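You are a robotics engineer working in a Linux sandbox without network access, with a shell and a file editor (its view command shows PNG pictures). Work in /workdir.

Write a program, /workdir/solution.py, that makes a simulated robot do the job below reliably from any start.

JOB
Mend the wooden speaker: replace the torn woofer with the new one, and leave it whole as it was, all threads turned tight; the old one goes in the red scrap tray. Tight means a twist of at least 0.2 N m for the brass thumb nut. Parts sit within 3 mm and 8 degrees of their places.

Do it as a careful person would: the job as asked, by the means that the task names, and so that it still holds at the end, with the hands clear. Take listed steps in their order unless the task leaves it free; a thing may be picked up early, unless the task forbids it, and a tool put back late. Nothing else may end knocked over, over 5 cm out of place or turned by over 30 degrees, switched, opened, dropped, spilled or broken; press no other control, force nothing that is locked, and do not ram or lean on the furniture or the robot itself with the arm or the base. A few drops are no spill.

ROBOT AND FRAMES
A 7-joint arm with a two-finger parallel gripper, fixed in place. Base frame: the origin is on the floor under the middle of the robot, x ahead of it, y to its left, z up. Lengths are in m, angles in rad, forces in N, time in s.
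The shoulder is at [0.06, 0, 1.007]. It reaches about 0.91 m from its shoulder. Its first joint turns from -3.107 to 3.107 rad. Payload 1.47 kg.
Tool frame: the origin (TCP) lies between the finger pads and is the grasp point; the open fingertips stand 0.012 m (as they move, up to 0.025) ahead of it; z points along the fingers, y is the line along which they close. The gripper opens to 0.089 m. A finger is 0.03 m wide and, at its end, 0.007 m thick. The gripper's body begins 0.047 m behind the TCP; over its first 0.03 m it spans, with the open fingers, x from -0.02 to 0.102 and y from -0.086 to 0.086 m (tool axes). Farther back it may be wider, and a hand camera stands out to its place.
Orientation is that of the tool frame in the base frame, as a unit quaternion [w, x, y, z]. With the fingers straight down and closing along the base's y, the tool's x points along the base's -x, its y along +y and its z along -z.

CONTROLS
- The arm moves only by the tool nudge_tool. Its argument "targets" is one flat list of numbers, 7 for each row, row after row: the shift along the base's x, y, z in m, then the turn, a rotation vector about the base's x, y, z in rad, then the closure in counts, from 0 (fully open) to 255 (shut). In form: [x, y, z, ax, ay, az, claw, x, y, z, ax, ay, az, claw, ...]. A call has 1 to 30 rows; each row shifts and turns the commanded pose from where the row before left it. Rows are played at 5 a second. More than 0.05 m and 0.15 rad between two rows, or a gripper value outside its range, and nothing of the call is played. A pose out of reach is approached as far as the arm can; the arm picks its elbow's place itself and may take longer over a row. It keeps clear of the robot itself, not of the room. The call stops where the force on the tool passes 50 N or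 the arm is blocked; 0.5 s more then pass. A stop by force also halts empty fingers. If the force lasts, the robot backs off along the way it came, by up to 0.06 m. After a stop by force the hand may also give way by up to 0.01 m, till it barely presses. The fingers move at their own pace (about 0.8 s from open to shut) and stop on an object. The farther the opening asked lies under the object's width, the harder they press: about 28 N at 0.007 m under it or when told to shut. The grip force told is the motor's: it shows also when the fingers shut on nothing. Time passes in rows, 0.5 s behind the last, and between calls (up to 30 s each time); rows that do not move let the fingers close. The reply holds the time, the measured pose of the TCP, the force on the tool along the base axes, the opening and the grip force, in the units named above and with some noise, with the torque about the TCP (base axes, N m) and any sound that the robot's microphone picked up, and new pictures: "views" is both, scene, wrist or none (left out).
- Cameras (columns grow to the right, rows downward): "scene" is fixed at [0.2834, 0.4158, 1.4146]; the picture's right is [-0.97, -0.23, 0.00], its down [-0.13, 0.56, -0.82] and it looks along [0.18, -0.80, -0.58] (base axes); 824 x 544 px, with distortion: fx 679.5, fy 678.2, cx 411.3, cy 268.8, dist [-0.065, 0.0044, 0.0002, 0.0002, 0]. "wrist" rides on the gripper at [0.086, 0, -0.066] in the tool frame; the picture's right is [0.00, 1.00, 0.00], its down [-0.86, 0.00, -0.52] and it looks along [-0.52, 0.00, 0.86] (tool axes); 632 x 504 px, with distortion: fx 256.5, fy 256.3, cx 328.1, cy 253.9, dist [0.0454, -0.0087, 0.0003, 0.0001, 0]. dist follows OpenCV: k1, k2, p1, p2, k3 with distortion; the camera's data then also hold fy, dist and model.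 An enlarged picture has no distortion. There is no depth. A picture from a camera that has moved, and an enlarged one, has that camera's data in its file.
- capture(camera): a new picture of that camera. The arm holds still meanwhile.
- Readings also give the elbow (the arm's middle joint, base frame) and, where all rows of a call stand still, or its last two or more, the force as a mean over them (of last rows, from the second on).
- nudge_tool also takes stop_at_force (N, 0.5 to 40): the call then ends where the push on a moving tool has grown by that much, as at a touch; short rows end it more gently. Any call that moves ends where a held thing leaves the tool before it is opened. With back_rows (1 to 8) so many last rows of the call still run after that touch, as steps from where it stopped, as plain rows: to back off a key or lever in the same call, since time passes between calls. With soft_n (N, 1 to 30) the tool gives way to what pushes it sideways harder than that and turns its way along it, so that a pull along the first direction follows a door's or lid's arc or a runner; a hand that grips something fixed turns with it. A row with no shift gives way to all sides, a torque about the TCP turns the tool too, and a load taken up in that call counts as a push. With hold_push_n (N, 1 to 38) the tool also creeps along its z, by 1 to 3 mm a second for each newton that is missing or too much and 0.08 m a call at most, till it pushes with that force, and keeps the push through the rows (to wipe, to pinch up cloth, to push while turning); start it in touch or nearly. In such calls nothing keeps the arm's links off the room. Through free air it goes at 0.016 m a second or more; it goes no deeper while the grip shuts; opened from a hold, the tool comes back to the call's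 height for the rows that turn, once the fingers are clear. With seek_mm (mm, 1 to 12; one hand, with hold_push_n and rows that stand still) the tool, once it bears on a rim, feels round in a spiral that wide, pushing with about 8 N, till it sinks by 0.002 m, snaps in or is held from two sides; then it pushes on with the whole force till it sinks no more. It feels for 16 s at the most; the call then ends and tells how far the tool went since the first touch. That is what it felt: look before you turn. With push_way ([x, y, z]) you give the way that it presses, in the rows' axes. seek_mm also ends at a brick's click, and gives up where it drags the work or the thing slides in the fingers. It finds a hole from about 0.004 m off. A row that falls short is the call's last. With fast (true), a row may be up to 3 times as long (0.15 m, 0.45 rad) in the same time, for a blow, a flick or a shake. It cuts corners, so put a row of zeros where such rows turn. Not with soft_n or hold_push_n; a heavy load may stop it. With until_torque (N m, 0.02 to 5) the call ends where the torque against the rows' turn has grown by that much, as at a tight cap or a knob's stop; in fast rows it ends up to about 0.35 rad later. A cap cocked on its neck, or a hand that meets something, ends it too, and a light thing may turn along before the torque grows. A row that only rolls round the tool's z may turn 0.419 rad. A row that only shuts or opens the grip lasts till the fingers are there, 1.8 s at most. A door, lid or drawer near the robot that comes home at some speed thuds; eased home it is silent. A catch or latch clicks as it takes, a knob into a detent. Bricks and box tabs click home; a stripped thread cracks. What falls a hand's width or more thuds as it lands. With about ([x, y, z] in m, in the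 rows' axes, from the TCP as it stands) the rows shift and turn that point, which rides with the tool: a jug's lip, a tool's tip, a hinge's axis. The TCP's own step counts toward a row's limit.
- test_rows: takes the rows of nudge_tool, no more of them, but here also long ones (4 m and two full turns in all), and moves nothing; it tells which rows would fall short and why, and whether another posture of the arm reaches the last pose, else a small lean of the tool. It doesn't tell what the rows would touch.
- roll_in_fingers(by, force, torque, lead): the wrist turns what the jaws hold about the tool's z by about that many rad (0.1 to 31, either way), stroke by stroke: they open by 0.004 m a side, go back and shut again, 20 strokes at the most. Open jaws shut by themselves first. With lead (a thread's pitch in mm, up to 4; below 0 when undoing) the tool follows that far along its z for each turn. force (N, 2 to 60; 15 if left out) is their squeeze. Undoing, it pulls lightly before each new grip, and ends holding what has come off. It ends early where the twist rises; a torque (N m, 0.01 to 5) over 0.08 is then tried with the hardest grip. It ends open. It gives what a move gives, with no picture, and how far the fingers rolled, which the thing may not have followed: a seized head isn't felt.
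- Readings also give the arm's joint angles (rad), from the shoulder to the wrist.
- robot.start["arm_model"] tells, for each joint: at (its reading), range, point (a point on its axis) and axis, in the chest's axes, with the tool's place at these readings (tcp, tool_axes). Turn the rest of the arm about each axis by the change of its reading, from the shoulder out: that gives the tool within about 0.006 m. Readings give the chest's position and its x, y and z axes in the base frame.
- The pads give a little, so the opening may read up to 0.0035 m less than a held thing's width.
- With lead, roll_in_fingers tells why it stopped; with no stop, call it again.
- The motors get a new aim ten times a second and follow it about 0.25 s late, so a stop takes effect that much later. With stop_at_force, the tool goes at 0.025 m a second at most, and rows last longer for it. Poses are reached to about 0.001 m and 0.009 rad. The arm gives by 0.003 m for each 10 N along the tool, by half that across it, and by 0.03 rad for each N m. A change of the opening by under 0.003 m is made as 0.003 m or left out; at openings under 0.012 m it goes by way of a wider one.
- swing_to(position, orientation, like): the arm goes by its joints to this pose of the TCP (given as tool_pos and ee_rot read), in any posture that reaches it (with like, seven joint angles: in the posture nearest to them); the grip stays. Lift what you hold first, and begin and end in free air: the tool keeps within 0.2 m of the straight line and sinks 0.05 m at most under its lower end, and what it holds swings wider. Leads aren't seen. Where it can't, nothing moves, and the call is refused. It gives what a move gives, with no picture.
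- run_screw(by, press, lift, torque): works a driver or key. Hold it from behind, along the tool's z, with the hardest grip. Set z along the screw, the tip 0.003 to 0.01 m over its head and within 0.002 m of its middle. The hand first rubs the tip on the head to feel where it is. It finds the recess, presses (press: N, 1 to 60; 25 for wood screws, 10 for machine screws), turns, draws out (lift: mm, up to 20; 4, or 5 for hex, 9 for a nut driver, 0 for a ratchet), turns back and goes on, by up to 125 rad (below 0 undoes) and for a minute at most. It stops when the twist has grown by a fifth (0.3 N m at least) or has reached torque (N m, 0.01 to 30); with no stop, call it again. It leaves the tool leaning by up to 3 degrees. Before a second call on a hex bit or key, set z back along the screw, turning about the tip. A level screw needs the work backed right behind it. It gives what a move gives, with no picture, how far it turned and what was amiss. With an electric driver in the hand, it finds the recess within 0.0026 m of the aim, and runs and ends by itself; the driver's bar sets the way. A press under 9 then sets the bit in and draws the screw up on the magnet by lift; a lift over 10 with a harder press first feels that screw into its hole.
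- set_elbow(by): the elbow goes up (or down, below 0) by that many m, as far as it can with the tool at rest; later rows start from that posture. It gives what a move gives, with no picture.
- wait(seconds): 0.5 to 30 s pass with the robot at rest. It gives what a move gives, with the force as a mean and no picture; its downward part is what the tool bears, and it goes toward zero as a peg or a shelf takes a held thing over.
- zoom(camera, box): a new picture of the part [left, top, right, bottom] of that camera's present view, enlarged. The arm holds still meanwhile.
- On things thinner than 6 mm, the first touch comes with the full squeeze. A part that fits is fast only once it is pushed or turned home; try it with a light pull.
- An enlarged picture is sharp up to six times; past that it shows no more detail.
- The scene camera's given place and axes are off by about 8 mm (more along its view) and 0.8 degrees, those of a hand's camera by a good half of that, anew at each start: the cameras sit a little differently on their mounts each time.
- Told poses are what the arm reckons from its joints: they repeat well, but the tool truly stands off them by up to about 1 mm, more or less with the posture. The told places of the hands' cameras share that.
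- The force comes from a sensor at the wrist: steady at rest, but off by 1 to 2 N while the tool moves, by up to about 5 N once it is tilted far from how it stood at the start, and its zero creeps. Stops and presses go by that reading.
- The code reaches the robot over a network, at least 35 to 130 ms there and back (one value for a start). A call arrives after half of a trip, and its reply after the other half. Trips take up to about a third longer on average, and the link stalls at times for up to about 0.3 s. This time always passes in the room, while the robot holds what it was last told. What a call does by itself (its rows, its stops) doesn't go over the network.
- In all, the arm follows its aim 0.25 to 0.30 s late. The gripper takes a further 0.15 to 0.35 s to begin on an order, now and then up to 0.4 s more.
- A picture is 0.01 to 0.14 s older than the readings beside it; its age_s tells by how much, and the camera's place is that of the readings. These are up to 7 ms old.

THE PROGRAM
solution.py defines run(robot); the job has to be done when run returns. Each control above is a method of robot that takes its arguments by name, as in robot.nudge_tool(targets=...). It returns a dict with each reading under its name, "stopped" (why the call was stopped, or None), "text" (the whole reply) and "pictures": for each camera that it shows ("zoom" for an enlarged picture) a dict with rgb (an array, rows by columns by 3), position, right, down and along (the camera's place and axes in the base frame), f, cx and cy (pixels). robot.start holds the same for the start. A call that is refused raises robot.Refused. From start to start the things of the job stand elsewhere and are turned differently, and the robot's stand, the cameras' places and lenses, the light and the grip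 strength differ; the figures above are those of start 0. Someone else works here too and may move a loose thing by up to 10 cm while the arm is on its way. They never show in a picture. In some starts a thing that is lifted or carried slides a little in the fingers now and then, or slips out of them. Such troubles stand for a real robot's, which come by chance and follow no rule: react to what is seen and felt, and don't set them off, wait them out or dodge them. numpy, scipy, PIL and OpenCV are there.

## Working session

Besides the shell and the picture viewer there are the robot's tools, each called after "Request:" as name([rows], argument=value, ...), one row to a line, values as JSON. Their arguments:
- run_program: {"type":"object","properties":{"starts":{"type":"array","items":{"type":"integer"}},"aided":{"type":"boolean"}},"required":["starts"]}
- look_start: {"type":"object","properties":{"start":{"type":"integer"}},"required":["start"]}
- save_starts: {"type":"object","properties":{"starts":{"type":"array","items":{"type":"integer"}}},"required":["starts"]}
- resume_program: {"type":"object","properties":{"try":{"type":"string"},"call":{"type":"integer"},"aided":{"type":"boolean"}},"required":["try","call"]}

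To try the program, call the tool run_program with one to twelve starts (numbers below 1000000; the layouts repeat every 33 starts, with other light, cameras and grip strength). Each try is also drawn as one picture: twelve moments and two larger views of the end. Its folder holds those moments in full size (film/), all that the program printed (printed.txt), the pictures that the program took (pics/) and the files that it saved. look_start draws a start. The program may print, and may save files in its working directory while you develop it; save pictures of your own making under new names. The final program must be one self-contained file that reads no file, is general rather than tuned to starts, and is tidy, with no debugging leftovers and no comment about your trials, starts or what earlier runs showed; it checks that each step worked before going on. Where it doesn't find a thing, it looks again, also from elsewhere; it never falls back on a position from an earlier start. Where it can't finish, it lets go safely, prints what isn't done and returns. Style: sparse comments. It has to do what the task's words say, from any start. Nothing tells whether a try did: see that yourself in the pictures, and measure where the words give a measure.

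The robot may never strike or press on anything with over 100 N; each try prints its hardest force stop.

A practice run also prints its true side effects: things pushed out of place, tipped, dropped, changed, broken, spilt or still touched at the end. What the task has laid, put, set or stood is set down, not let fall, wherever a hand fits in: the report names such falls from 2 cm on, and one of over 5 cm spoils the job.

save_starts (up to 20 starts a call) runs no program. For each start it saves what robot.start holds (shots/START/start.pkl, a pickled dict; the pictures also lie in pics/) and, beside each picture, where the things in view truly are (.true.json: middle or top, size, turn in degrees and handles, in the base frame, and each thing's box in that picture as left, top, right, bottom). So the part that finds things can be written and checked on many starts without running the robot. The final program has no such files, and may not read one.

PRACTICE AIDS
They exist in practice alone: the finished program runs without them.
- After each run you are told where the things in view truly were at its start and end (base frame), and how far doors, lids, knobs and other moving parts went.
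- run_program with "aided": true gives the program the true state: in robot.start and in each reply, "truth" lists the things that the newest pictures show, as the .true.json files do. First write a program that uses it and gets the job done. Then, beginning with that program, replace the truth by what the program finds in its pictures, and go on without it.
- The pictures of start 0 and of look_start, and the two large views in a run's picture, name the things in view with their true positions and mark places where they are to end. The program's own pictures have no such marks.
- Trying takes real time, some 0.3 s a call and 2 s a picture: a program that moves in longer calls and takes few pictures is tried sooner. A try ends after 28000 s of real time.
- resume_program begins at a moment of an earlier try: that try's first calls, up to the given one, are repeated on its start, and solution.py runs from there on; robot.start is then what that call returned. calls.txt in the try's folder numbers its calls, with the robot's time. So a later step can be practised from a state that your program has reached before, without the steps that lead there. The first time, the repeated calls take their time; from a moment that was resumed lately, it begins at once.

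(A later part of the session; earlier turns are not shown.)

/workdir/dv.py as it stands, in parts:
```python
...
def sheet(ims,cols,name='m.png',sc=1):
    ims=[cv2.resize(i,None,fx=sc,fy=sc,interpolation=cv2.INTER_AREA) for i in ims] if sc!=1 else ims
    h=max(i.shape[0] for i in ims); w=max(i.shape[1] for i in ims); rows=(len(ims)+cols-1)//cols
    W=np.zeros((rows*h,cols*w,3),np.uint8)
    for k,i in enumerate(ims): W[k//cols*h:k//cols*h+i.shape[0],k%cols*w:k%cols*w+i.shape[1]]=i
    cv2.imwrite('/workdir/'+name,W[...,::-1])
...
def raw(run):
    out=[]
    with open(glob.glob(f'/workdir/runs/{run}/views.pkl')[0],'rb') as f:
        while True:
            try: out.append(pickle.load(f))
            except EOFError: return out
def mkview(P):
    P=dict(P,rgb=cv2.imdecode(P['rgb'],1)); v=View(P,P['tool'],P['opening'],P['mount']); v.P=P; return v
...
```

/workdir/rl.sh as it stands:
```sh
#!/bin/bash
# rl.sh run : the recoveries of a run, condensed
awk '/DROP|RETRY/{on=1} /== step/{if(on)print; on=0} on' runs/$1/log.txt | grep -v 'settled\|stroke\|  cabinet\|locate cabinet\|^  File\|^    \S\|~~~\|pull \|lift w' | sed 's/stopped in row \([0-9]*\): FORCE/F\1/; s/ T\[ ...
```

```bash
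cd /workdir && grep -c "off course" runs/0[23]*/log.txt | grep -v ":0"; for s in 55 59 60; do echo == $s; W=190 ./rl.sh 030_start$s | grep -v "   try\|locate" | head -24; done; cat show.py
```

```text
runs/021_start22/log.txt:1
runs/022_start38/log.txt:9
runs/023_start39/log.txt:1
runs/025_start83/log.txt:8
runs/025_start88/log.txt:1
runs/027_start50/log.txt:9
runs/027_start83/log.txt:9
runs/030_start53/log.txt:2
== 55
 62 118 DROP red cap 9 25 [28.52 37.01 89.63]
 62 118 RETRY the hand was stopped on its way w0.0000 F[-0.2 0.1 0. ] j7 0.14 
 76 133 examine red cap [28.28 36.69 83.1 ] (0.3268 0.3665 0.8138 y-178.6 t17.6) 0.95 0.51 te [ 0.75 0.81 -0.36] tilt 16
 85 150 examine red cap [32.81 36.89 82.24] (0.3274 0.3664 0.8134 y62.1 t16.7) 0.96 0.61 te [0.35 0.96 0.03] tilt 16
 85 150 sought 0.61
 85 150 odd grip (0.3434 0.3697 0.8460 y142.2 t40.8) landing 0.16 w 0.0160 cost 3.6 [-5. -0. 27.83] [0.8]
 94 172 grasp red cap [0.57 -1.89 0.14 mm | 0.0 -0.0 0.1 deg] 0.71 w0.0232 F[-2.7 -5.7 3.5] j7 -2.06 
 94 172 RETRY the fingers missed the red cap w0.0232 F[-2.7 -5.7 3.5] j7 -2.06 
 108 191 examine red cap [32.74 36.64 81.5 ] (0.3273 0.3668 0.8139 y149.9 t15.5) 0.96 0.58 te [-0.43 -0.2 -0.49] tilt 15
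 117 209 examine red cap [32.83 36.9 82.25] (0.3273 0.3666 0.8136 y-121.9 t15.8) 0.96 0.6 te [-0.52 -0.04 -0.26] tilt 15
 117 209 sought 0.52
 117 209 odd grip (0.3412 0.3706 0.8479 y144.4 t35.3) landing 0.14 w 0.0160 cost 4.9 [-5. 0. 28.28] [0.]
 122 226 grasp red cap [-0.83 -1.53 0.15 mm | -0.2 -0.2 -0.2 deg] 0.62 w0.0232 F[-1.9 -4.7 2.7] j7 -2.00 
 122 226 RETRY the fingers missed the red cap w0.0232 F[-1.9 -4.7 2.7] j7 -2.00 
 136 245 examine red cap [32.73 36.66 81.5 ] (0.3275 0.3669 0.8142 y-94.1 t15.8) 0.96 0.6 te [-0.71 -0.33 -0.84] tilt 15
 145 262 examine red cap [32.86 36.91 82.29] (0.3272 0.3668 0.8137 y62.5 t15.7) 0.96 0.58 te [-0.35 -0.21 -0.3 ] tilt 15
 167 295 sought 0.5
 167 295 odd grip (0.3315 0.3763 0.8511 y166.1 t20.0) landing 0.06 w 0.0160 cost 6.3 [-5. 0. 29.4] [2.36]
 172 308 RETRY the fingers met something over the red cap w0.0275 F[-0.5 -0.1 0.2] j7 -1.93 
 184 324 examine red cap [32.82 36.9 81.5 ] (0.3273 0.3669 0.8134 y93.2 t15.1) 0.97 0.55 te [-0.49 -0.21 -0.07] tilt 15
 193 340 examine red cap [32.84 36.9 82.21] (0.3277 0.3671 0.8137 y179.4 t15.5) 0.96 0.58 te [-0.75 -0.49 -0.38] tilt 15
 213 372 sought 0.43
 213 372 odd grip (0.3321 0.3763 0.8512 y-36.1 t19.8) landing 0.06 w 0.0160 cost 1.6 [-5. -0. 29.4] [0.]
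 217 381 grasp red cap [0.14 -1.93 -0.63 mm | -0.1 -0.2 -0.3 deg] 0.35 w0.0219 F[2.3 4.1 0.4] j7 1.87 
== 59
 62 126 DROP red cap 8 29 [67.05 10.52 89.57]
 62 126 RETRY the hand was stopped on its way w0.0000 F[-0.2 0. 0.2] j7 0.66 
 76 143 examine red cap [66.7 10.72 83.1 ] (0.6485 0.0706 0.8275 y147.8 t49.8) -0.64 0.5 te [ 0.59 0.98 -0.04] tilt 129
 85 158 examine red cap [64.3 6.65 82.17] (0.6484 0.0705 0.8278 y-1.4 t52.3) -0.61 0.63 te [ 0.9 1.36 -0.7 ] tilt 129
 85 158 sought 0.63
 85 158 odd grip (0.6296 0.0636 0.8411 y40.3 t47.2) landing 5.48 w 0.0160 cost 19.7 [-5. -0. 22.53] [6.23]
 90 176 grasp red cap [0.49 -2.81 0.01 mm | 0.1 0.1 -0.4 deg] 0.82 w0.0219 F[-1.6 2. 0.8] j7 -1.00 
 90 176 RETRY the fingers missed the red cap w0.0219 F[-1.6 2. 0.8] j7 -1.00 
 104 194 examine red cap [64.84 7.05 81.5 ] (0.6485 0.0706 0.8276 y-5.1 t51.2) -0.63 0.6 te [ 0.72 1.15 -0.36] tilt 129
 113 210 examine red cap [64.29 6.63 82.2 ] (0.6484 0.0707 0.8275 y-96.7 t52.3) -0.61 0.64 te [ 0.86 1.11 -0.38] tilt 129
 113 210 sought 0.56
 113 210 odd grip (0.6297 0.0639 0.8408 y39.9 t47.2) landing 5.48 w 0.0160 cost 23.4 [-5. -0. 22.53] [6.59]
 118 227 grasp red cap [0.59 -2.29 -0.19 mm | 0.5 0.2 -0.1 deg] 0.82 w0.0219 F[-1. 2.4 0.6] j7 -0.65 
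 118 227 RETRY the fingers missed the red cap w0.0219 F[-1. 2.4 0.6] j7 -0.65 
 132 245 examine red cap [64.84 7.07 81.5 ] (0.6484 0.0706 0.8273 y-71.3 t52.8) -0.6 0.64 te [ 0.96 1.22 -0.25] tilt 129
 141 260 examine red cap [64.27 6.63 82.19] (0.6481 0.0705 0.8273 y40.7 t50.9) -0.63 0.62 te [0.97 1.31 0.06] tilt 129
 141 260 sought 0.46
 141 260 odd grip (0.6292 0.0632 0.8401 y40.9 t48.5) landing 5.48 w 0.0160 cost 26.7 [-5. -0. 22.53] [6.73]
 149 280 grasp red cap [1.39 -2.62 0.12 mm | 0.2 0.1 -0.1 deg] 0.85 w0.0219 F[-1.7 1.1 3.1] j7 -0.71 
 149 280 RETRY the fingers missed the red cap w0.0219 F[-1.7 1.1 3.1] j7 -0.71 
 163 298 examine red cap [64.81 7.05 81.5 ] (0.6484 0.0706 0.8273 y-141.0 t51.0) -0.63 0.61 te [0.86 2.09 0.02] tilt 129
 172 313 examine red cap [64.28 6.64 82.16] (0.6483 0.0707 0.8272 y175.9 t51.2) -0.63 0.66 te [1. 1.93 0.1 ] tilt 129
 172 313 sought 0.42
 172 313 odd grip (0.6292 0.0640 0.8401 y39.2 t48.2) landing 5.48 w 0.0160 cost 29.8 [-5. -0. 22.53] [6.75]
== 60
 46 86 DROP wire guard 7 29 [60.73 4.7 94.07]
 46 86 RETRY the hand was stopped on its way w0.0000 F[ 0.1 -0.1 0.1] j7 0.56 
 60 102 examine wire guard [60.72 4.71 87.9 ] (0.6081 0.0096 0.8037 y-33.8 t21.7) 0.93 0.56 te [-0.07 -0.29 -0.18] tilt 21
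 69 122 examine wire guard [60. 2.9 85.67] (0.6082 0.0094 0.8035 y-33.9 t21.6) 0.93 0.6 te [-0.2 -0.04 0.03] tilt 21
 69 122 sought 0.6
 69 122 odd grip (0.5999 0.0323 0.8700 y144.3 t15.0) landing 0.03 w 0.0296 cost 0.8 [ 0. -0. 13.97] [0.]
 77 149 grasp wire guard [0.50 0.13 0.06 mm | -0.1 -0.2 0.1 deg] 0.26 w0.0295 F[ 0.4 1.2 -0.1] j7 -2.15 
 78 152 aside wire guard (0.3650 0.3550 0.7400 y-140.0 t0.0) (0.3638 0.3540 0.8108 y39.9 t8.3) 0.17 True
 81 168 hold wire guard [-0.15 0.24 0.49 mm | -0.1 -0.1 0.2 deg] 0.56 0.54 te [ 0.1 0.35 -0.06] tilt 0
 83 174 lower 3.5 [-0.04 -0.39 0.26] w0.0295 F[ 0.2 0.3 -1.8] j7 0.32 F5
 89 179 == step 2 take_off red cap
 436 821 DROP nut 13 22 [59.63 -3.36 89.29]
 436 821 RETRY the hand was stopped on its way w0.0000 F[ 1.2 -0.1 0.5] j7 0.74 
 450 837 examine nut [59.64 -3.37 85.08] (0.6153 -0.0219 0.8284 y41.0 t16.2) -0.96 0.14 te [-1.38 0.36 0.37] tilt 81
 472 879 try [59.5 -3.5 74. ] 0.3
 481 890 examine nut [59.5 -3.5 85.08] (0.6106 -0.0212 0.8287 y-58.6 t7.0) -0.99 0.11 te [ 0.64 -0.3 0.25] tilt 81
 481 890 try [63. -3.5 74. ] 0.3
 490 912 examine nut [63. -3.5 81.58] (0.6121 -0.0214 0.8304 y-144.0 t4.5) -1.0 0.17 te [-0.57 0.02 -1.42] tilt 81
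 490 912 try [58.5 0. 74. ] 0.3
 499 932 examine nut [58.5 0. 83.17] (0.6148 -0.0145 0.8207 y-31.5 t80.9) 0.16 0.36 te [ 0.16 -0.29 0.17] tilt 81
 508 952 examine nut [61.07 -2.32 82.23] (0.6147 -0.0146 0.8202 y-91.8 t82.2) 0.14 0.29 te [ 0.16 -0.12 0.83] tilt 81
 508 952 try [59.5 -7. 74. ] 0.3
 517 970 examine nut [59.5 -7. 81.58] (0.6151 -0.0145 0.8212 y122.6 t82.9) 0.12 0.28 te [-0.12 -0.23 -0.07] tilt 81
 526 990 examine nut [61.1 -2.32 82.24] (0.6152 -0.0148 0.8210 y-32.4 t81.6) 0.15 0.31 te [-0.29 0.06 -0.02] tilt 81
from dv import *
import sys
V=views(sys.argv[1]); want=[int(a) for a in sys.argv[3:]]
ims=[]
for c in want:
    v=min(V,key=lambda v:abs(v.P['call']-c)); im=v.rgb.copy(); cv2.putText(im,str(v.P['call']),(5,25),0,.8,(0,255,0),2); ims.append(im)
    print(v.P['call'],[(x['name'],x.get('centre'),x.get('tilt')) for x in v.P['truth'] or [] if x['name'] in('clamp ring','brass thumb nut','woofer')])
sheet(ims,int(sys.argv[2]))
```

```bash
cd /workdir && cat > show.py <<'EOF'
from dv import *
import sys
ims=[]
for spec in sys.argv[2:]:
    run,calls=spec.split(':'); V=raw(run)
    for c in map(int,calls.split(',')):
        v=mkview(min(V,key=lambda P:abs(P['call']-c))); im=v.rgb.copy(); cv2.putText(im,run[-3:]+' '+str(v.P['call']),(5,25),0,.8,(0,255,0),2); ims.append(im)
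sheet(ims,int(sys.argv[1]),sc=0.8)
EOF
python show.py 3 030_start55:79,82,85 030_start59:79,82,85 030_start60:502,505,508
```

```text
(no output)
```

View /workdir/m.png

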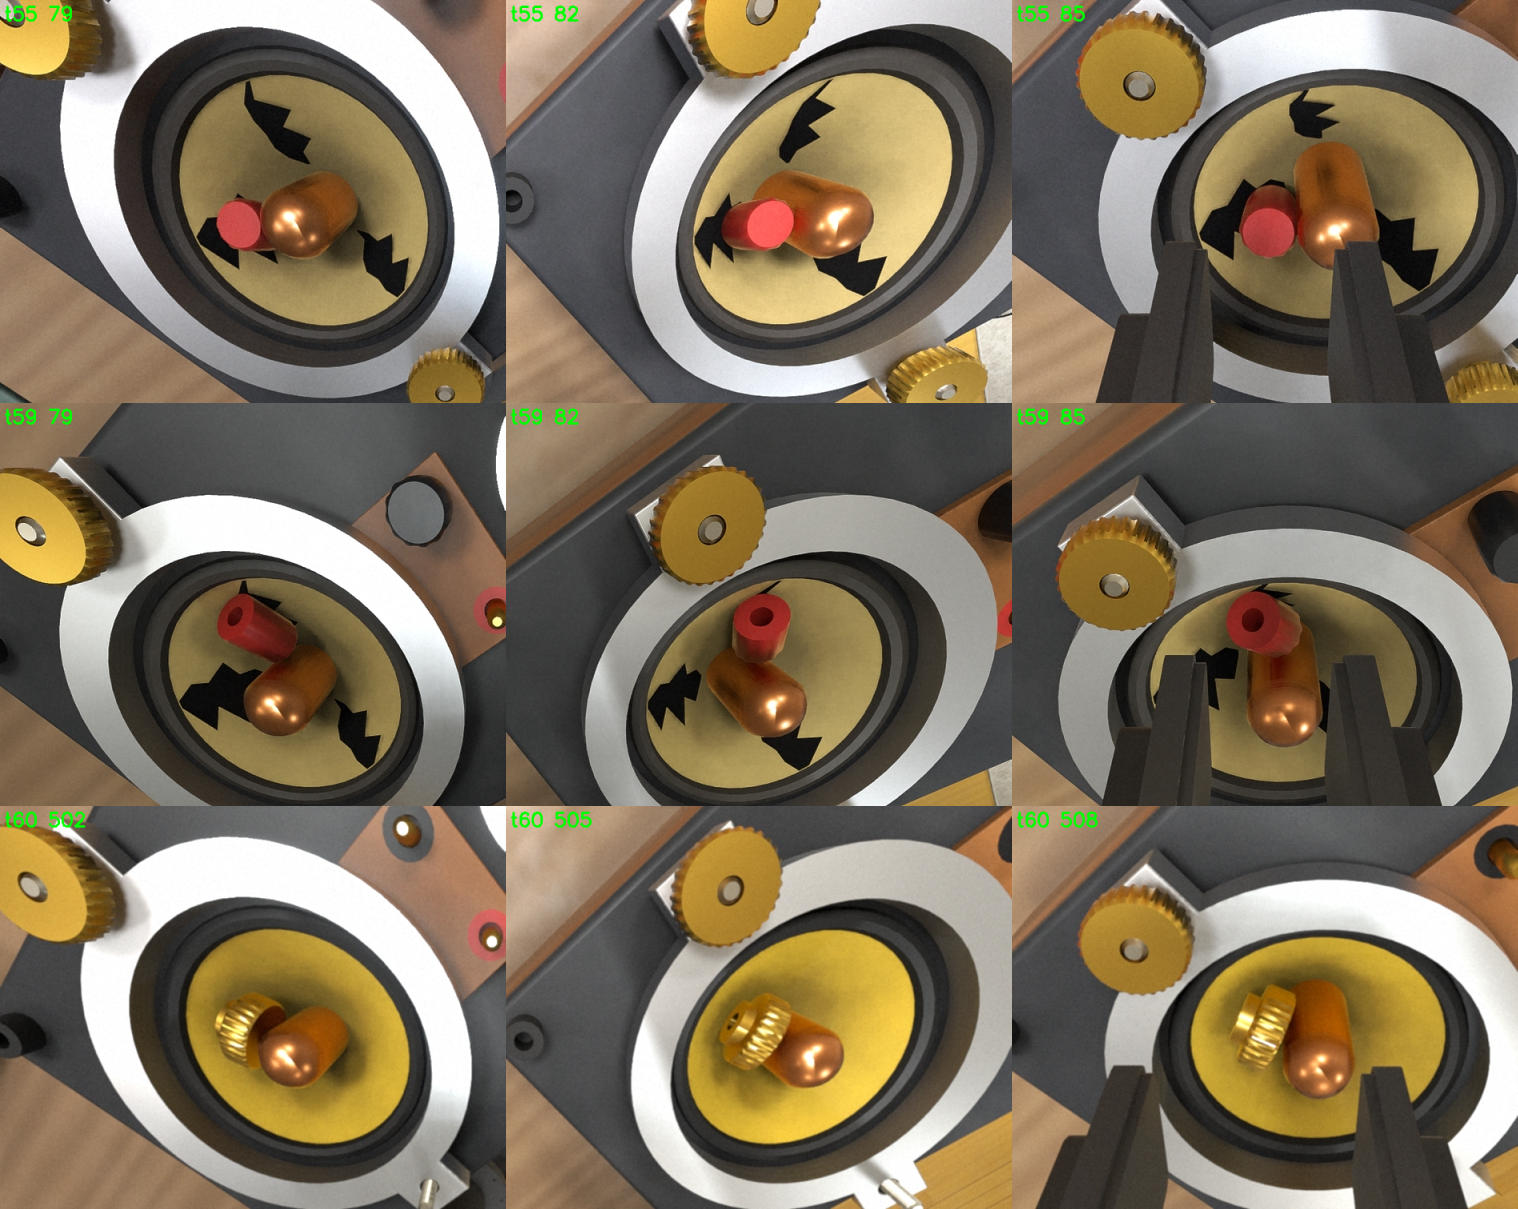

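```bash
cd /workdir && cat t32.py; python t32.py | tail -40; for s in 116 62; do echo == $s; W=190 ./rl.sh 030_start$s | grep -v "   try\|locate" | tail -32 | grep -v "sought\|none" | head -16; done
```

```text
import glob,re
n=0
for f in sorted(glob.glob('runs/02[24578]_*/log.txt')):
    L=open(f).read().split('\n'); n+=1; step=''; out=[]
    for i,l in enumerate(L):
        if '== step' in l: step=l.split('== step ')[1]
        if 'RETRY' in l and ('left the tool' in l or 'slipped' in l or 'did not come along' in l) and 'DROP' not in L[i-1]:
            ex=[m for m in L[i:i+60] if 'examine' in m or 'sought' in m]
            k=next((j for j,m in enumerate(ex) if 'sought' in m),len(ex))
            last=ex[k-1] if k else ''
            row=re.search(r'row (\d+)',l)
            out.append('   %s | row %s | looks %d | %s'%(step,row and row.group(1),k,last[last.find('('):last.find('(')+24]+last[-9:]))
    if out: print(f.split('/')[1]); print('\n'.join(out))
print(n)
022_start38
   5 take_off thumb nut | row 3 | looks 24 | (0.4797 0.2554 0.7403 y-.3 tilt 0
024_start71
   8 put_on new woofer | row 11 | looks 2 | (0.1194 0.6203 0.7401 y-.1 tilt 0
   16 put_on black cap | row 10 | looks 3 | (0.8289 0.1632 0.7480 y-9 tilt 90
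024_start75
   4 take_off thumb nut | row 5 | looks 2 | (0.4991 0.2440 0.7405 y-.9 tilt 0
   5 take_off thumb nut | row 13 | looks 26 | alse 0.0 
025_start75
   9 put_on clamp ring | row 5 | looks 2 | (0.1774 0.4536 0.7407 y4.6 tilt 0
   17 put_on wire guard | row 5 | looks 2 | (0.3910 0.3795 0.7399 y3.4 tilt 0
025_start89
   11 put_on thumb nut | row 5 | looks 2 | (0.1621 0.6205 0.7403 y-.2 tilt 0
   16 put_on black cap | row 10 | looks 7 | (-0.0328 0.5856 0.7477 y0 tilt 90
   16 put_on black cap | row 10 | looks 3 | (0.0900 0.8154 0.7485 y51 tilt 90
027_start77
   8 put_on new woofer | row 2 | looks 2 | (0.1386 0.5879 0.7396 y-.1 tilt 0
   11 put_on thumb nut | row 6 | looks 2 | (0.4757 0.3499 0.7404 y5.9 tilt 0
027_start93
   4 take_off thumb nut | row 17 | looks 2 | (0.7116 0.1188 0.7408 y-.1 tilt 0
   8 put_on new woofer | row 5 | looks 2 | (0.1666 0.4248 0.7400 y2.3 tilt 0
028_start48
   8 put_on new woofer | row 2 | looks 2 | (0.1723 0.4757 0.7406 y-.8 tilt 0
48
== 116
1179 2294 try [57.5 38. 74. ] 0.46
1188 2313 examine black cap [57.5 38. 83.1] (0.5616 0.3503 0.8294 y-169.6 t40.6) -0.76 0.25 te [ 26.22 221.58 -73.82] tilt 90
1188 2313 try [55. 56.5 74. ] 0.3
1198 2332 examine black cap [55. 56.5 74.9] (0.5796 0.5744 0.7485 y31.8 t89.8) 0.0 0.46 te [ 0.14 0.08 -0.49] tilt 90
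1208 2351 examine black cap [58.43 56.68 74.85] (0.5800 0.5744 0.7451 y-143.7 t86.9) 0.05 0.51 te [-0.21 0.07 2.38] tilt 90
1208 2351 try [64. 52. 74.] 0.33
1218 2367 examine black cap [64. 52. 74.9] (0.5794 0.5740 0.7479 y31.7 t89.6) 0.01 0.59 te [0.29 0.47 0.04] tilt 90
1218 2367 try [55.5 60. 74. ] 0.3
1228 2385 examine black cap [55.5 60. 74.9] (0.5798 0.5745 0.7481 y-112.5 t89.9) -0.0 0.56 te [-0.11 0.01 -0.05] tilt 90
1238 2403 examine black cap [58.46 56.68 74.8 ] (0.5800 0.5739 0.7471 y-148.5 t88.9) 0.02 0.53 te [-0.3 0.54 0.73] tilt 90
1238 2403 try [62. 48.5 74. ] 0.33
1248 2419 examine black cap [62. 48.5 74.9] (0.5769 0.5028 0.8157 y-177.2 t82.1) -0.14 0.28 te [ 8.74 73.04 -66.34] tilt 90
1257 2437 examine black cap [57.63 49.39 81.45] (0.5726 0.4816 0.8219 y162.1 t71.3) -0.32 0.22 te [ 11.58 74.97 -70.73] tilt 90
1257 2437 try [63.5 61. 74. ] 0.3
1268 2454 examine black cap [63.5 61. 74.9] (0.5796 0.5739 0.7476 y-148.7 t89.3) -0.01 0.44 te [0.21 0.65 0.47] tilt 90
1278 2472 examine black cap [58.43 56.62 74.75] (0.5796 0.5739 0.7478 y27.5 t87.9) 0.04 0.49 te [ 0.2 0.63 -0.22] tilt 90
== 62
 218 451 DROP torn woofer 11 28 [56.17 23.78 94.43]
 218 451 RETRY the hand was stopped on its way w0.0000 F[-0.2 -0.1 -0.4] j7 1.21 
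 232 468 examine torn woofer [56.24 23.77 79.3 ] (0.5728 0.1903 0.7550 y-44.7 t29.2) 0.87 0.75 te [-0.2 -0.22 -0.09] tilt 29
 241 485 examine torn woofer [56.78 21.56 80.13] (0.5726 0.1898 0.7549 y-44.9 t29.5) 0.87 0.77 te [-0.18 0.07 0.13] tilt 29
 241 485 odd grip (0.5673 0.2202 0.8232 y101.3 t1.1) landing 0.10 w 0.0220 cost 1.0 [-4.49 -0. 22.22] [0.]
 245 506 grasp torn woofer [0.04 0.23 0.59 mm | 0.1 -0.1 0.2 deg] 0.02 w0.0218 F[ 0.4 0.4 -0.2] j7 -1.22 
 246 508 aside torn woofer (0.0450 0.5750 0.7400 y-60.0 t0.0) (0.0450 0.5686 0.8142 y89.8 t28.6) 0.03 True
 250 527 hold torn woofer [-0.07 -0.08 0.14 mm | 0.2 0.1 0.1 deg] 0.68 0.62 te [0.55 0.59 0.32] tilt 1
 252 532 lower 3.5 [-0.21 -0.53 -0.04] w0.0218 F[ 0.6 -1.1 -3.6] j7 0.76 F7
 266 557 last look torn woofer [-0.10 0.22 -0.07 mm | -0.0 -0.0 -0.1 deg] 0.78 te [-0.3 0.05 -0.43] tilt 0
 268 561 grasp torn woofer [0.03 0.02 -1.10 mm | 0.1 0.1 -0.5 deg] 0.0 w0.0218 F[ 0.1 -0.3 -0.1] j7 2.72 
 274 576 hold torn woofer [-0.04 0.15 0.20 mm | -0.0 -0.0 -0.0 deg] 0.75 0.69 te [0.5 0.15 0.18] tilt 0
 276 581 lower 3.5 [0.42 0.51 0.1 ] w0.0218 F[ 0.8 0.3 -2.9] j7 1.48 F6
 288 595 hunt scrap tray (0.4980 0.3635 0.7405 y134.8 t0.0) 0.62 te [ 0.97 0.46 -22.46] tilt 0
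 294 602 hunt scrap tray (0.4974 0.3634 0.7406 y134.8 t0.0) 0.52 te [ 1.57 0.58 -22.62] tilt 0
 298 606 == step 8 put_on new woofer
```

```bash
cd /workdir && W=190 ./rl.sh 030_start116 | grep "odd grip\|RETRY\|DROP\|sought\|aside\|step" | tail -24 | head -18;  W=190 ./rl.sh 030_start62 | tail -12; sed -n '/ 276   581/,/ 298   606/p' runs/030_start62/log.txt | grep -v settled | cut -c1-170; python show.py 3 030_start116:1202,1205,1198 030_start62:420,423,285
```

```text
 353 701 DROP clamp ring 7 29 [ 3.17 57.66 89.98]
 353 701 RETRY the hand was stopped on its way w0.0000 F[-0.3 -0.2 0.1] j7 0.16 
 376 738 sought 0.9
 376 738 odd grip (-0.0075 0.5787 0.7690 y88.3 t14.3) landing 0.01 w 0.0160 cost 7.2 [ 0.11 55.5 16.18] [2.3]
 384 763 aside clamp ring (-0.0100 0.5500 0.7400 y0.0 t0.0) (-0.0655 0.5499 0.7679 y90.2 t3.2) 0.22 True
 418 826 == step 10 put_on nut
 599 1222 DROP black cap 15 18 [50.82 44.35 87.91]
 599 1222 RETRY the hand was stopped on its way w0.0000 F[-0.2 0.1 0.3] j7 0.92 
 663 1333 sought 0.65
 663 1333 odd grip (0.5661 0.5798 0.7615 y113.8 t34.4) landing 7.10 w 0.0160 cost 39.0 [-15. -0. 22.14] [15.11]
 671 1357 RETRY the fingers met something over the black cap w0.0280 F[0. 0.3 0.1] j7 -0.73 
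 694 1395 sought 0.44
 694 1395 odd grip (0.5674 0.5747 0.7640 y106.7 t39.9) landing 7.28 w 0.0160 cost 40.4 [-5. 0. 25.13] [14.2]
 699 1416 RETRY the fingers met something over the black cap w0.0280 F[-0.1 0. 0.3] j7 -0.68 
 747 1493 sought 0.49
 747 1493 odd grip (0.5679 0.5747 0.7649 y107.6 t39.3) landing 7.28 w 0.0160 cost 39.5 [-5. 0. 25.13] [12.27]
 752 1510 RETRY the fingers met something over the black cap w0.0280 F[-0.2 -0.1 0. ] j7 -0.65 
 795 1584 sought 0.44
 297 606 locate scrap tray (0.4962 0.3615 0.7391 y134.9 t0.0) 0.66 [-0.51 2.18 -0.87 mm | -0.0 0.0 0.1 deg] te [ 2.75 2.48 -21.13] tilt 0
 298 606 == step 8 put_on new woofer
 373 732 DROP clamp ring 13 21 [58.55 12.63 90. ]
 373 732 RETRY the hand was stopped on its way w0.0000 F[ 0.4 -0.3 0. ] j7 -0.54 
 387 749 examine clamp ring [62.58 8.83 83.4 ] (0.5843 0.0476 0.7876 y120.9 t12.4) 0.98 0.19 te [64.68 81.15 22.57] tilt 66
 408 792 try [65. 13.5 74. ] 0.82
 417 803 examine clamp ring [65. 13.5 75.2] (0.6451 0.1262 0.8132 y-41.5 t66.5) 0.4 0.7 te [ 0.29 -0.36 0.4 ] tilt 66
 426 821 examine clamp ring [65.24 13.45 81.8 ] (0.6451 0.1261 0.8135 y-41.7 t66.7) 0.4 0.73 te [ 0.21 -0.23 0.14] tilt 66
 426 821 sought 0.86
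 426 821 Traceback (most recent call last):
<run_path>.Unfinished: the clamp ring lies out of reach

 276   581 lower 3.5 [0.42 0.51 0.1 ] w0.0218 F[ 0.8  0.3 -2.9] T[-0.01  0.08  0.02] j7 1.48 stopped in row 6: FORCE
 281   589 locate torn woofer (0.4867 0.3758 0.7437 y-44.9 t0.0) 0.87 [-0.23 0.17 -0.30 mm | -0.0 0.0 0.2 deg] true-est [ 0.6  -0.13 -0.2 ] yaw -0.1 tilt 0
 285   592 locate scrap tray none 0.0 none 
 288   595 hunt scrap tray (0.4980 0.3635 0.7405 y134.8 t0.0) 0.62 true-est [  0.97   0.46 -22.46] yaw -179.8 tilt 0
 291   599 locate scrap tray none 0.0 none 
 294   602 hunt scrap tray (0.4974 0.3634 0.7406 y134.8 t0.0) 0.52 true-est [  1.57   0.58 -22.62] yaw -179.8 tilt 0
 297   606 locate scrap tray (0.4962 0.3615 0.7391 y134.9 t0.0) 0.66 [-0.51 2.18 -0.87 mm | -0.0 0.0 0.1 deg] true-est [  2.75   2.48 -21.13] yaw -179.9 tilt 0
 298   606 == step 8 put_on new woofer
```

View /workdir/m.png

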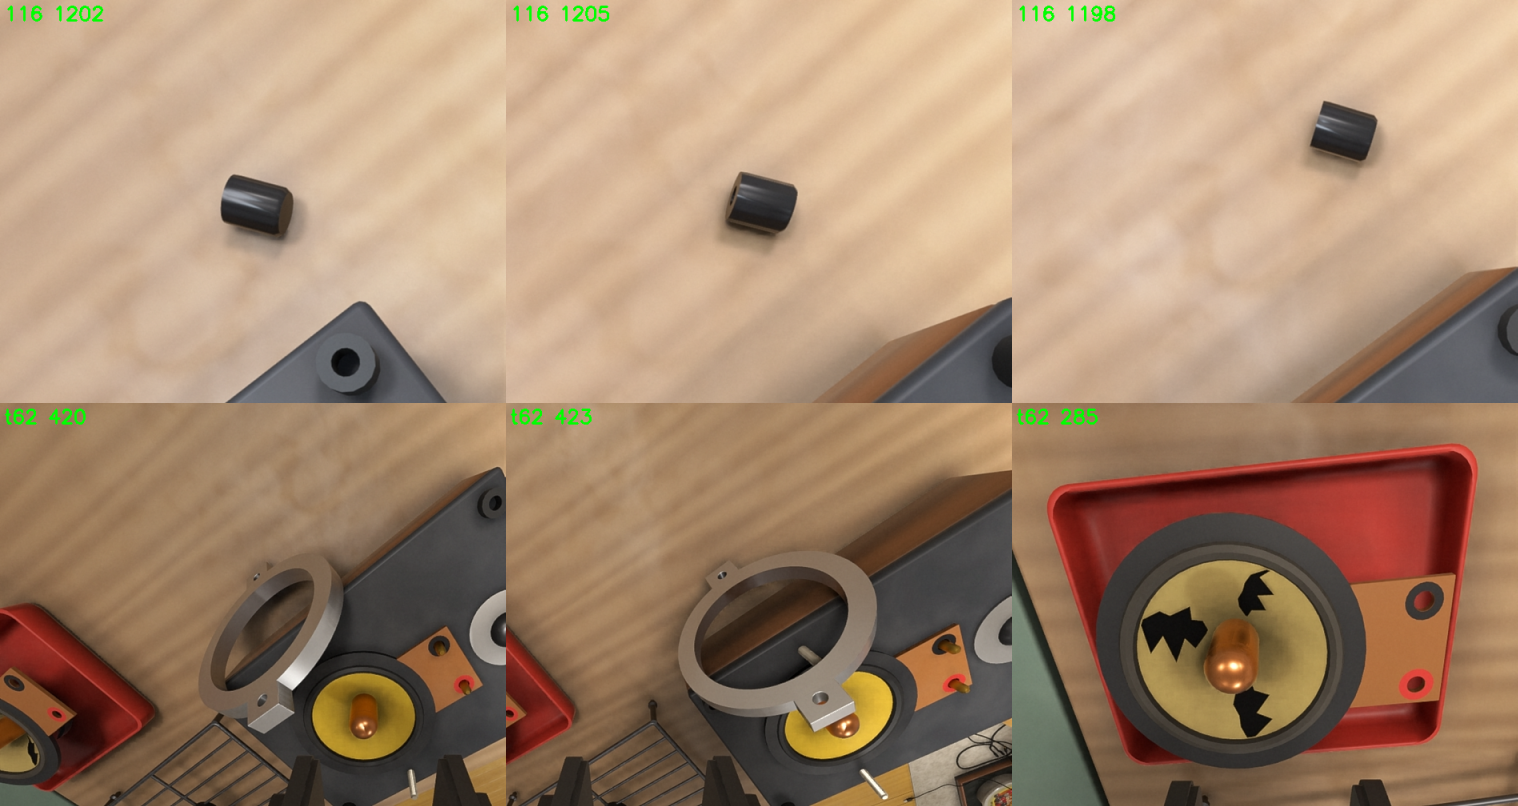

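```bash
cd /workdir && grep -c "hunt scrap" runs/0[23]*/log.txt | grep -v ":0"; grep -n "\.wall\|\.solid\|terrain\|has_knob\|hand_points\|PEGS" src/*.py | cut -c1-170; cp -r src src_030
```

```text
runs/025_start91/log.txt:6
runs/030_start58/log.txt:3
runs/030_start62/log.txt:2
src/b_parts.py:10:PEGS = ((0.107, 0.072, 0.092, 0.005), (-0.107, 0.072, 0.092, 0.005),       # sockets, studs and posts:
src/b_parts.py:40:        return np.array((0, 0, np.mean(self.wall)) if self.wall else self.rings[0], float)
src/b_parts.py:42:    def has_knob(self):
src/b_parts.py:62:        if not self.wall:
src/b_parts.py:64:        grips, half = [], np.ptp(self.wall) / 2
src/b_parts.py:80:        points = self.solid[::2, :3] if self.wall else np.zeros((1, 3))
src/e_eye.py:93:        return 1.5 * near - best(circle(0, 0, 0, 3 * MM, 32)[:, :2]) if part.wall else near
src/e_eye.py:144:        if part.wall:
src/e_eye.py:145:            part = replace(part, shape=part.solid)
src/e_eye.py:158:                scores *= 1 if part.wall else np.clip(5 * facing - 1, 0, 1)
src/e_eye.py:166:        others = best[0] @ np.array([frame(turn=(np.pi, 0, 0))] if part.wall else
src/f_bench.py:20:def hand_points(opening):
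src/f_bench.py:105:    def terrain(self, without):
src/f_bench.py:112:        tops = [placed(cabinet.pose, circle(x, side * y, z, r, 8)) for x, y, z, r in PEGS for side in SIDES]
src/f_bench.py:123:        local, terrain = hand_points(opening), self.terrain(part)
src/f_bench.py:126:        ground = np.where(local[:, 2] > -0.04, terrain[cells], ndimage.maximum_filter(terrain, 5)[cells])
src/f_bench.py:162:        cost = (np.linalg.norm(way[:, :2], axis=1) + (2.0 if part.wall else 0.5) * brink
src/f_bench.py:166:        cost = cost[best] + clash * (30 if part.wall and tilt_of(grip) > 0.5 else 0.3)
src/f_bench.py:178:        points = np.dstack([self.grid[..., :2], self.terrain(part) + part.size[2] / 2])
src/f_bench.py:195:                 if other is not part and other.has_knob() and (part.wall or other.size == part.size)]
src/f_bench.py:196:        if part.wall:
src/f_bench.py:197:            twins += [apply(self.cabinet.pose, (x, side * y, z - 0.006)) for x, y, z, _ in PEGS[:2] for side in SIDES]
src/f_bench.py:198:        reach = 0.009 if part.wall else 0.05
src/f_bench.py:204:        if part.wall:
src/f_bench.py:208:        points = points[points[:, 2] > self.terrain(part)[self.cells(points)] - 0.016]
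src/g_job.py:90:        return TABLE + tallest + self.held.grip[2] + (0.012 if self.held.wall else 0.02)
src/g_job.py:273:            if score < (SEEN if part.wall else FOUND):
src/g_job.py:331:        stands = not part.wall or (tilt_of(grips[0]) < 0.5 and self.hold[2, 2] < 0
src/g_job.py:333:                                   and apply(grips[0], hand_points(self.width))[:, 2].min() > -MM)
src/g_job.py:409:            centre = (0, 0, part.size[2] / 2) if part.wall else part.grip
src/g_job.py:475:        span = 0.04 if part.wall else 0.13
src/g_job.py:498:        part.pose = unspun if part.wall else part.least_turned(T, part.pose)
src/g_job.py:503:        place = np.array([*place[:2], self.bench.terrain(part)[self.bench.cells(place)] + part.middle()[2]])
src/g_job.py:520:        if part.wall and off[2, 2] > 0.97 and np.linalg.norm(off[:2, 3]) < 3 * MM:
src/g_job.py:552:        way = part.pose[:3, 2] if not part.wall else np.array([0, 0, 1.0])
src/g_job.py:577:            if part.pose[2, 2] > (0.99 if part.wall else 0.999) and part.pose[2, 3] < TABLE + 3 * MM:
src/g_job.py:579:                if not part.wall or not move and self.stands_free(part):
src/g_job.py:582:            if part.wall and footprint(guard, guard.pose, part.pose[:3, 3], 0.01) and part.pose[2, 3] < TABLE + 0.03:
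```

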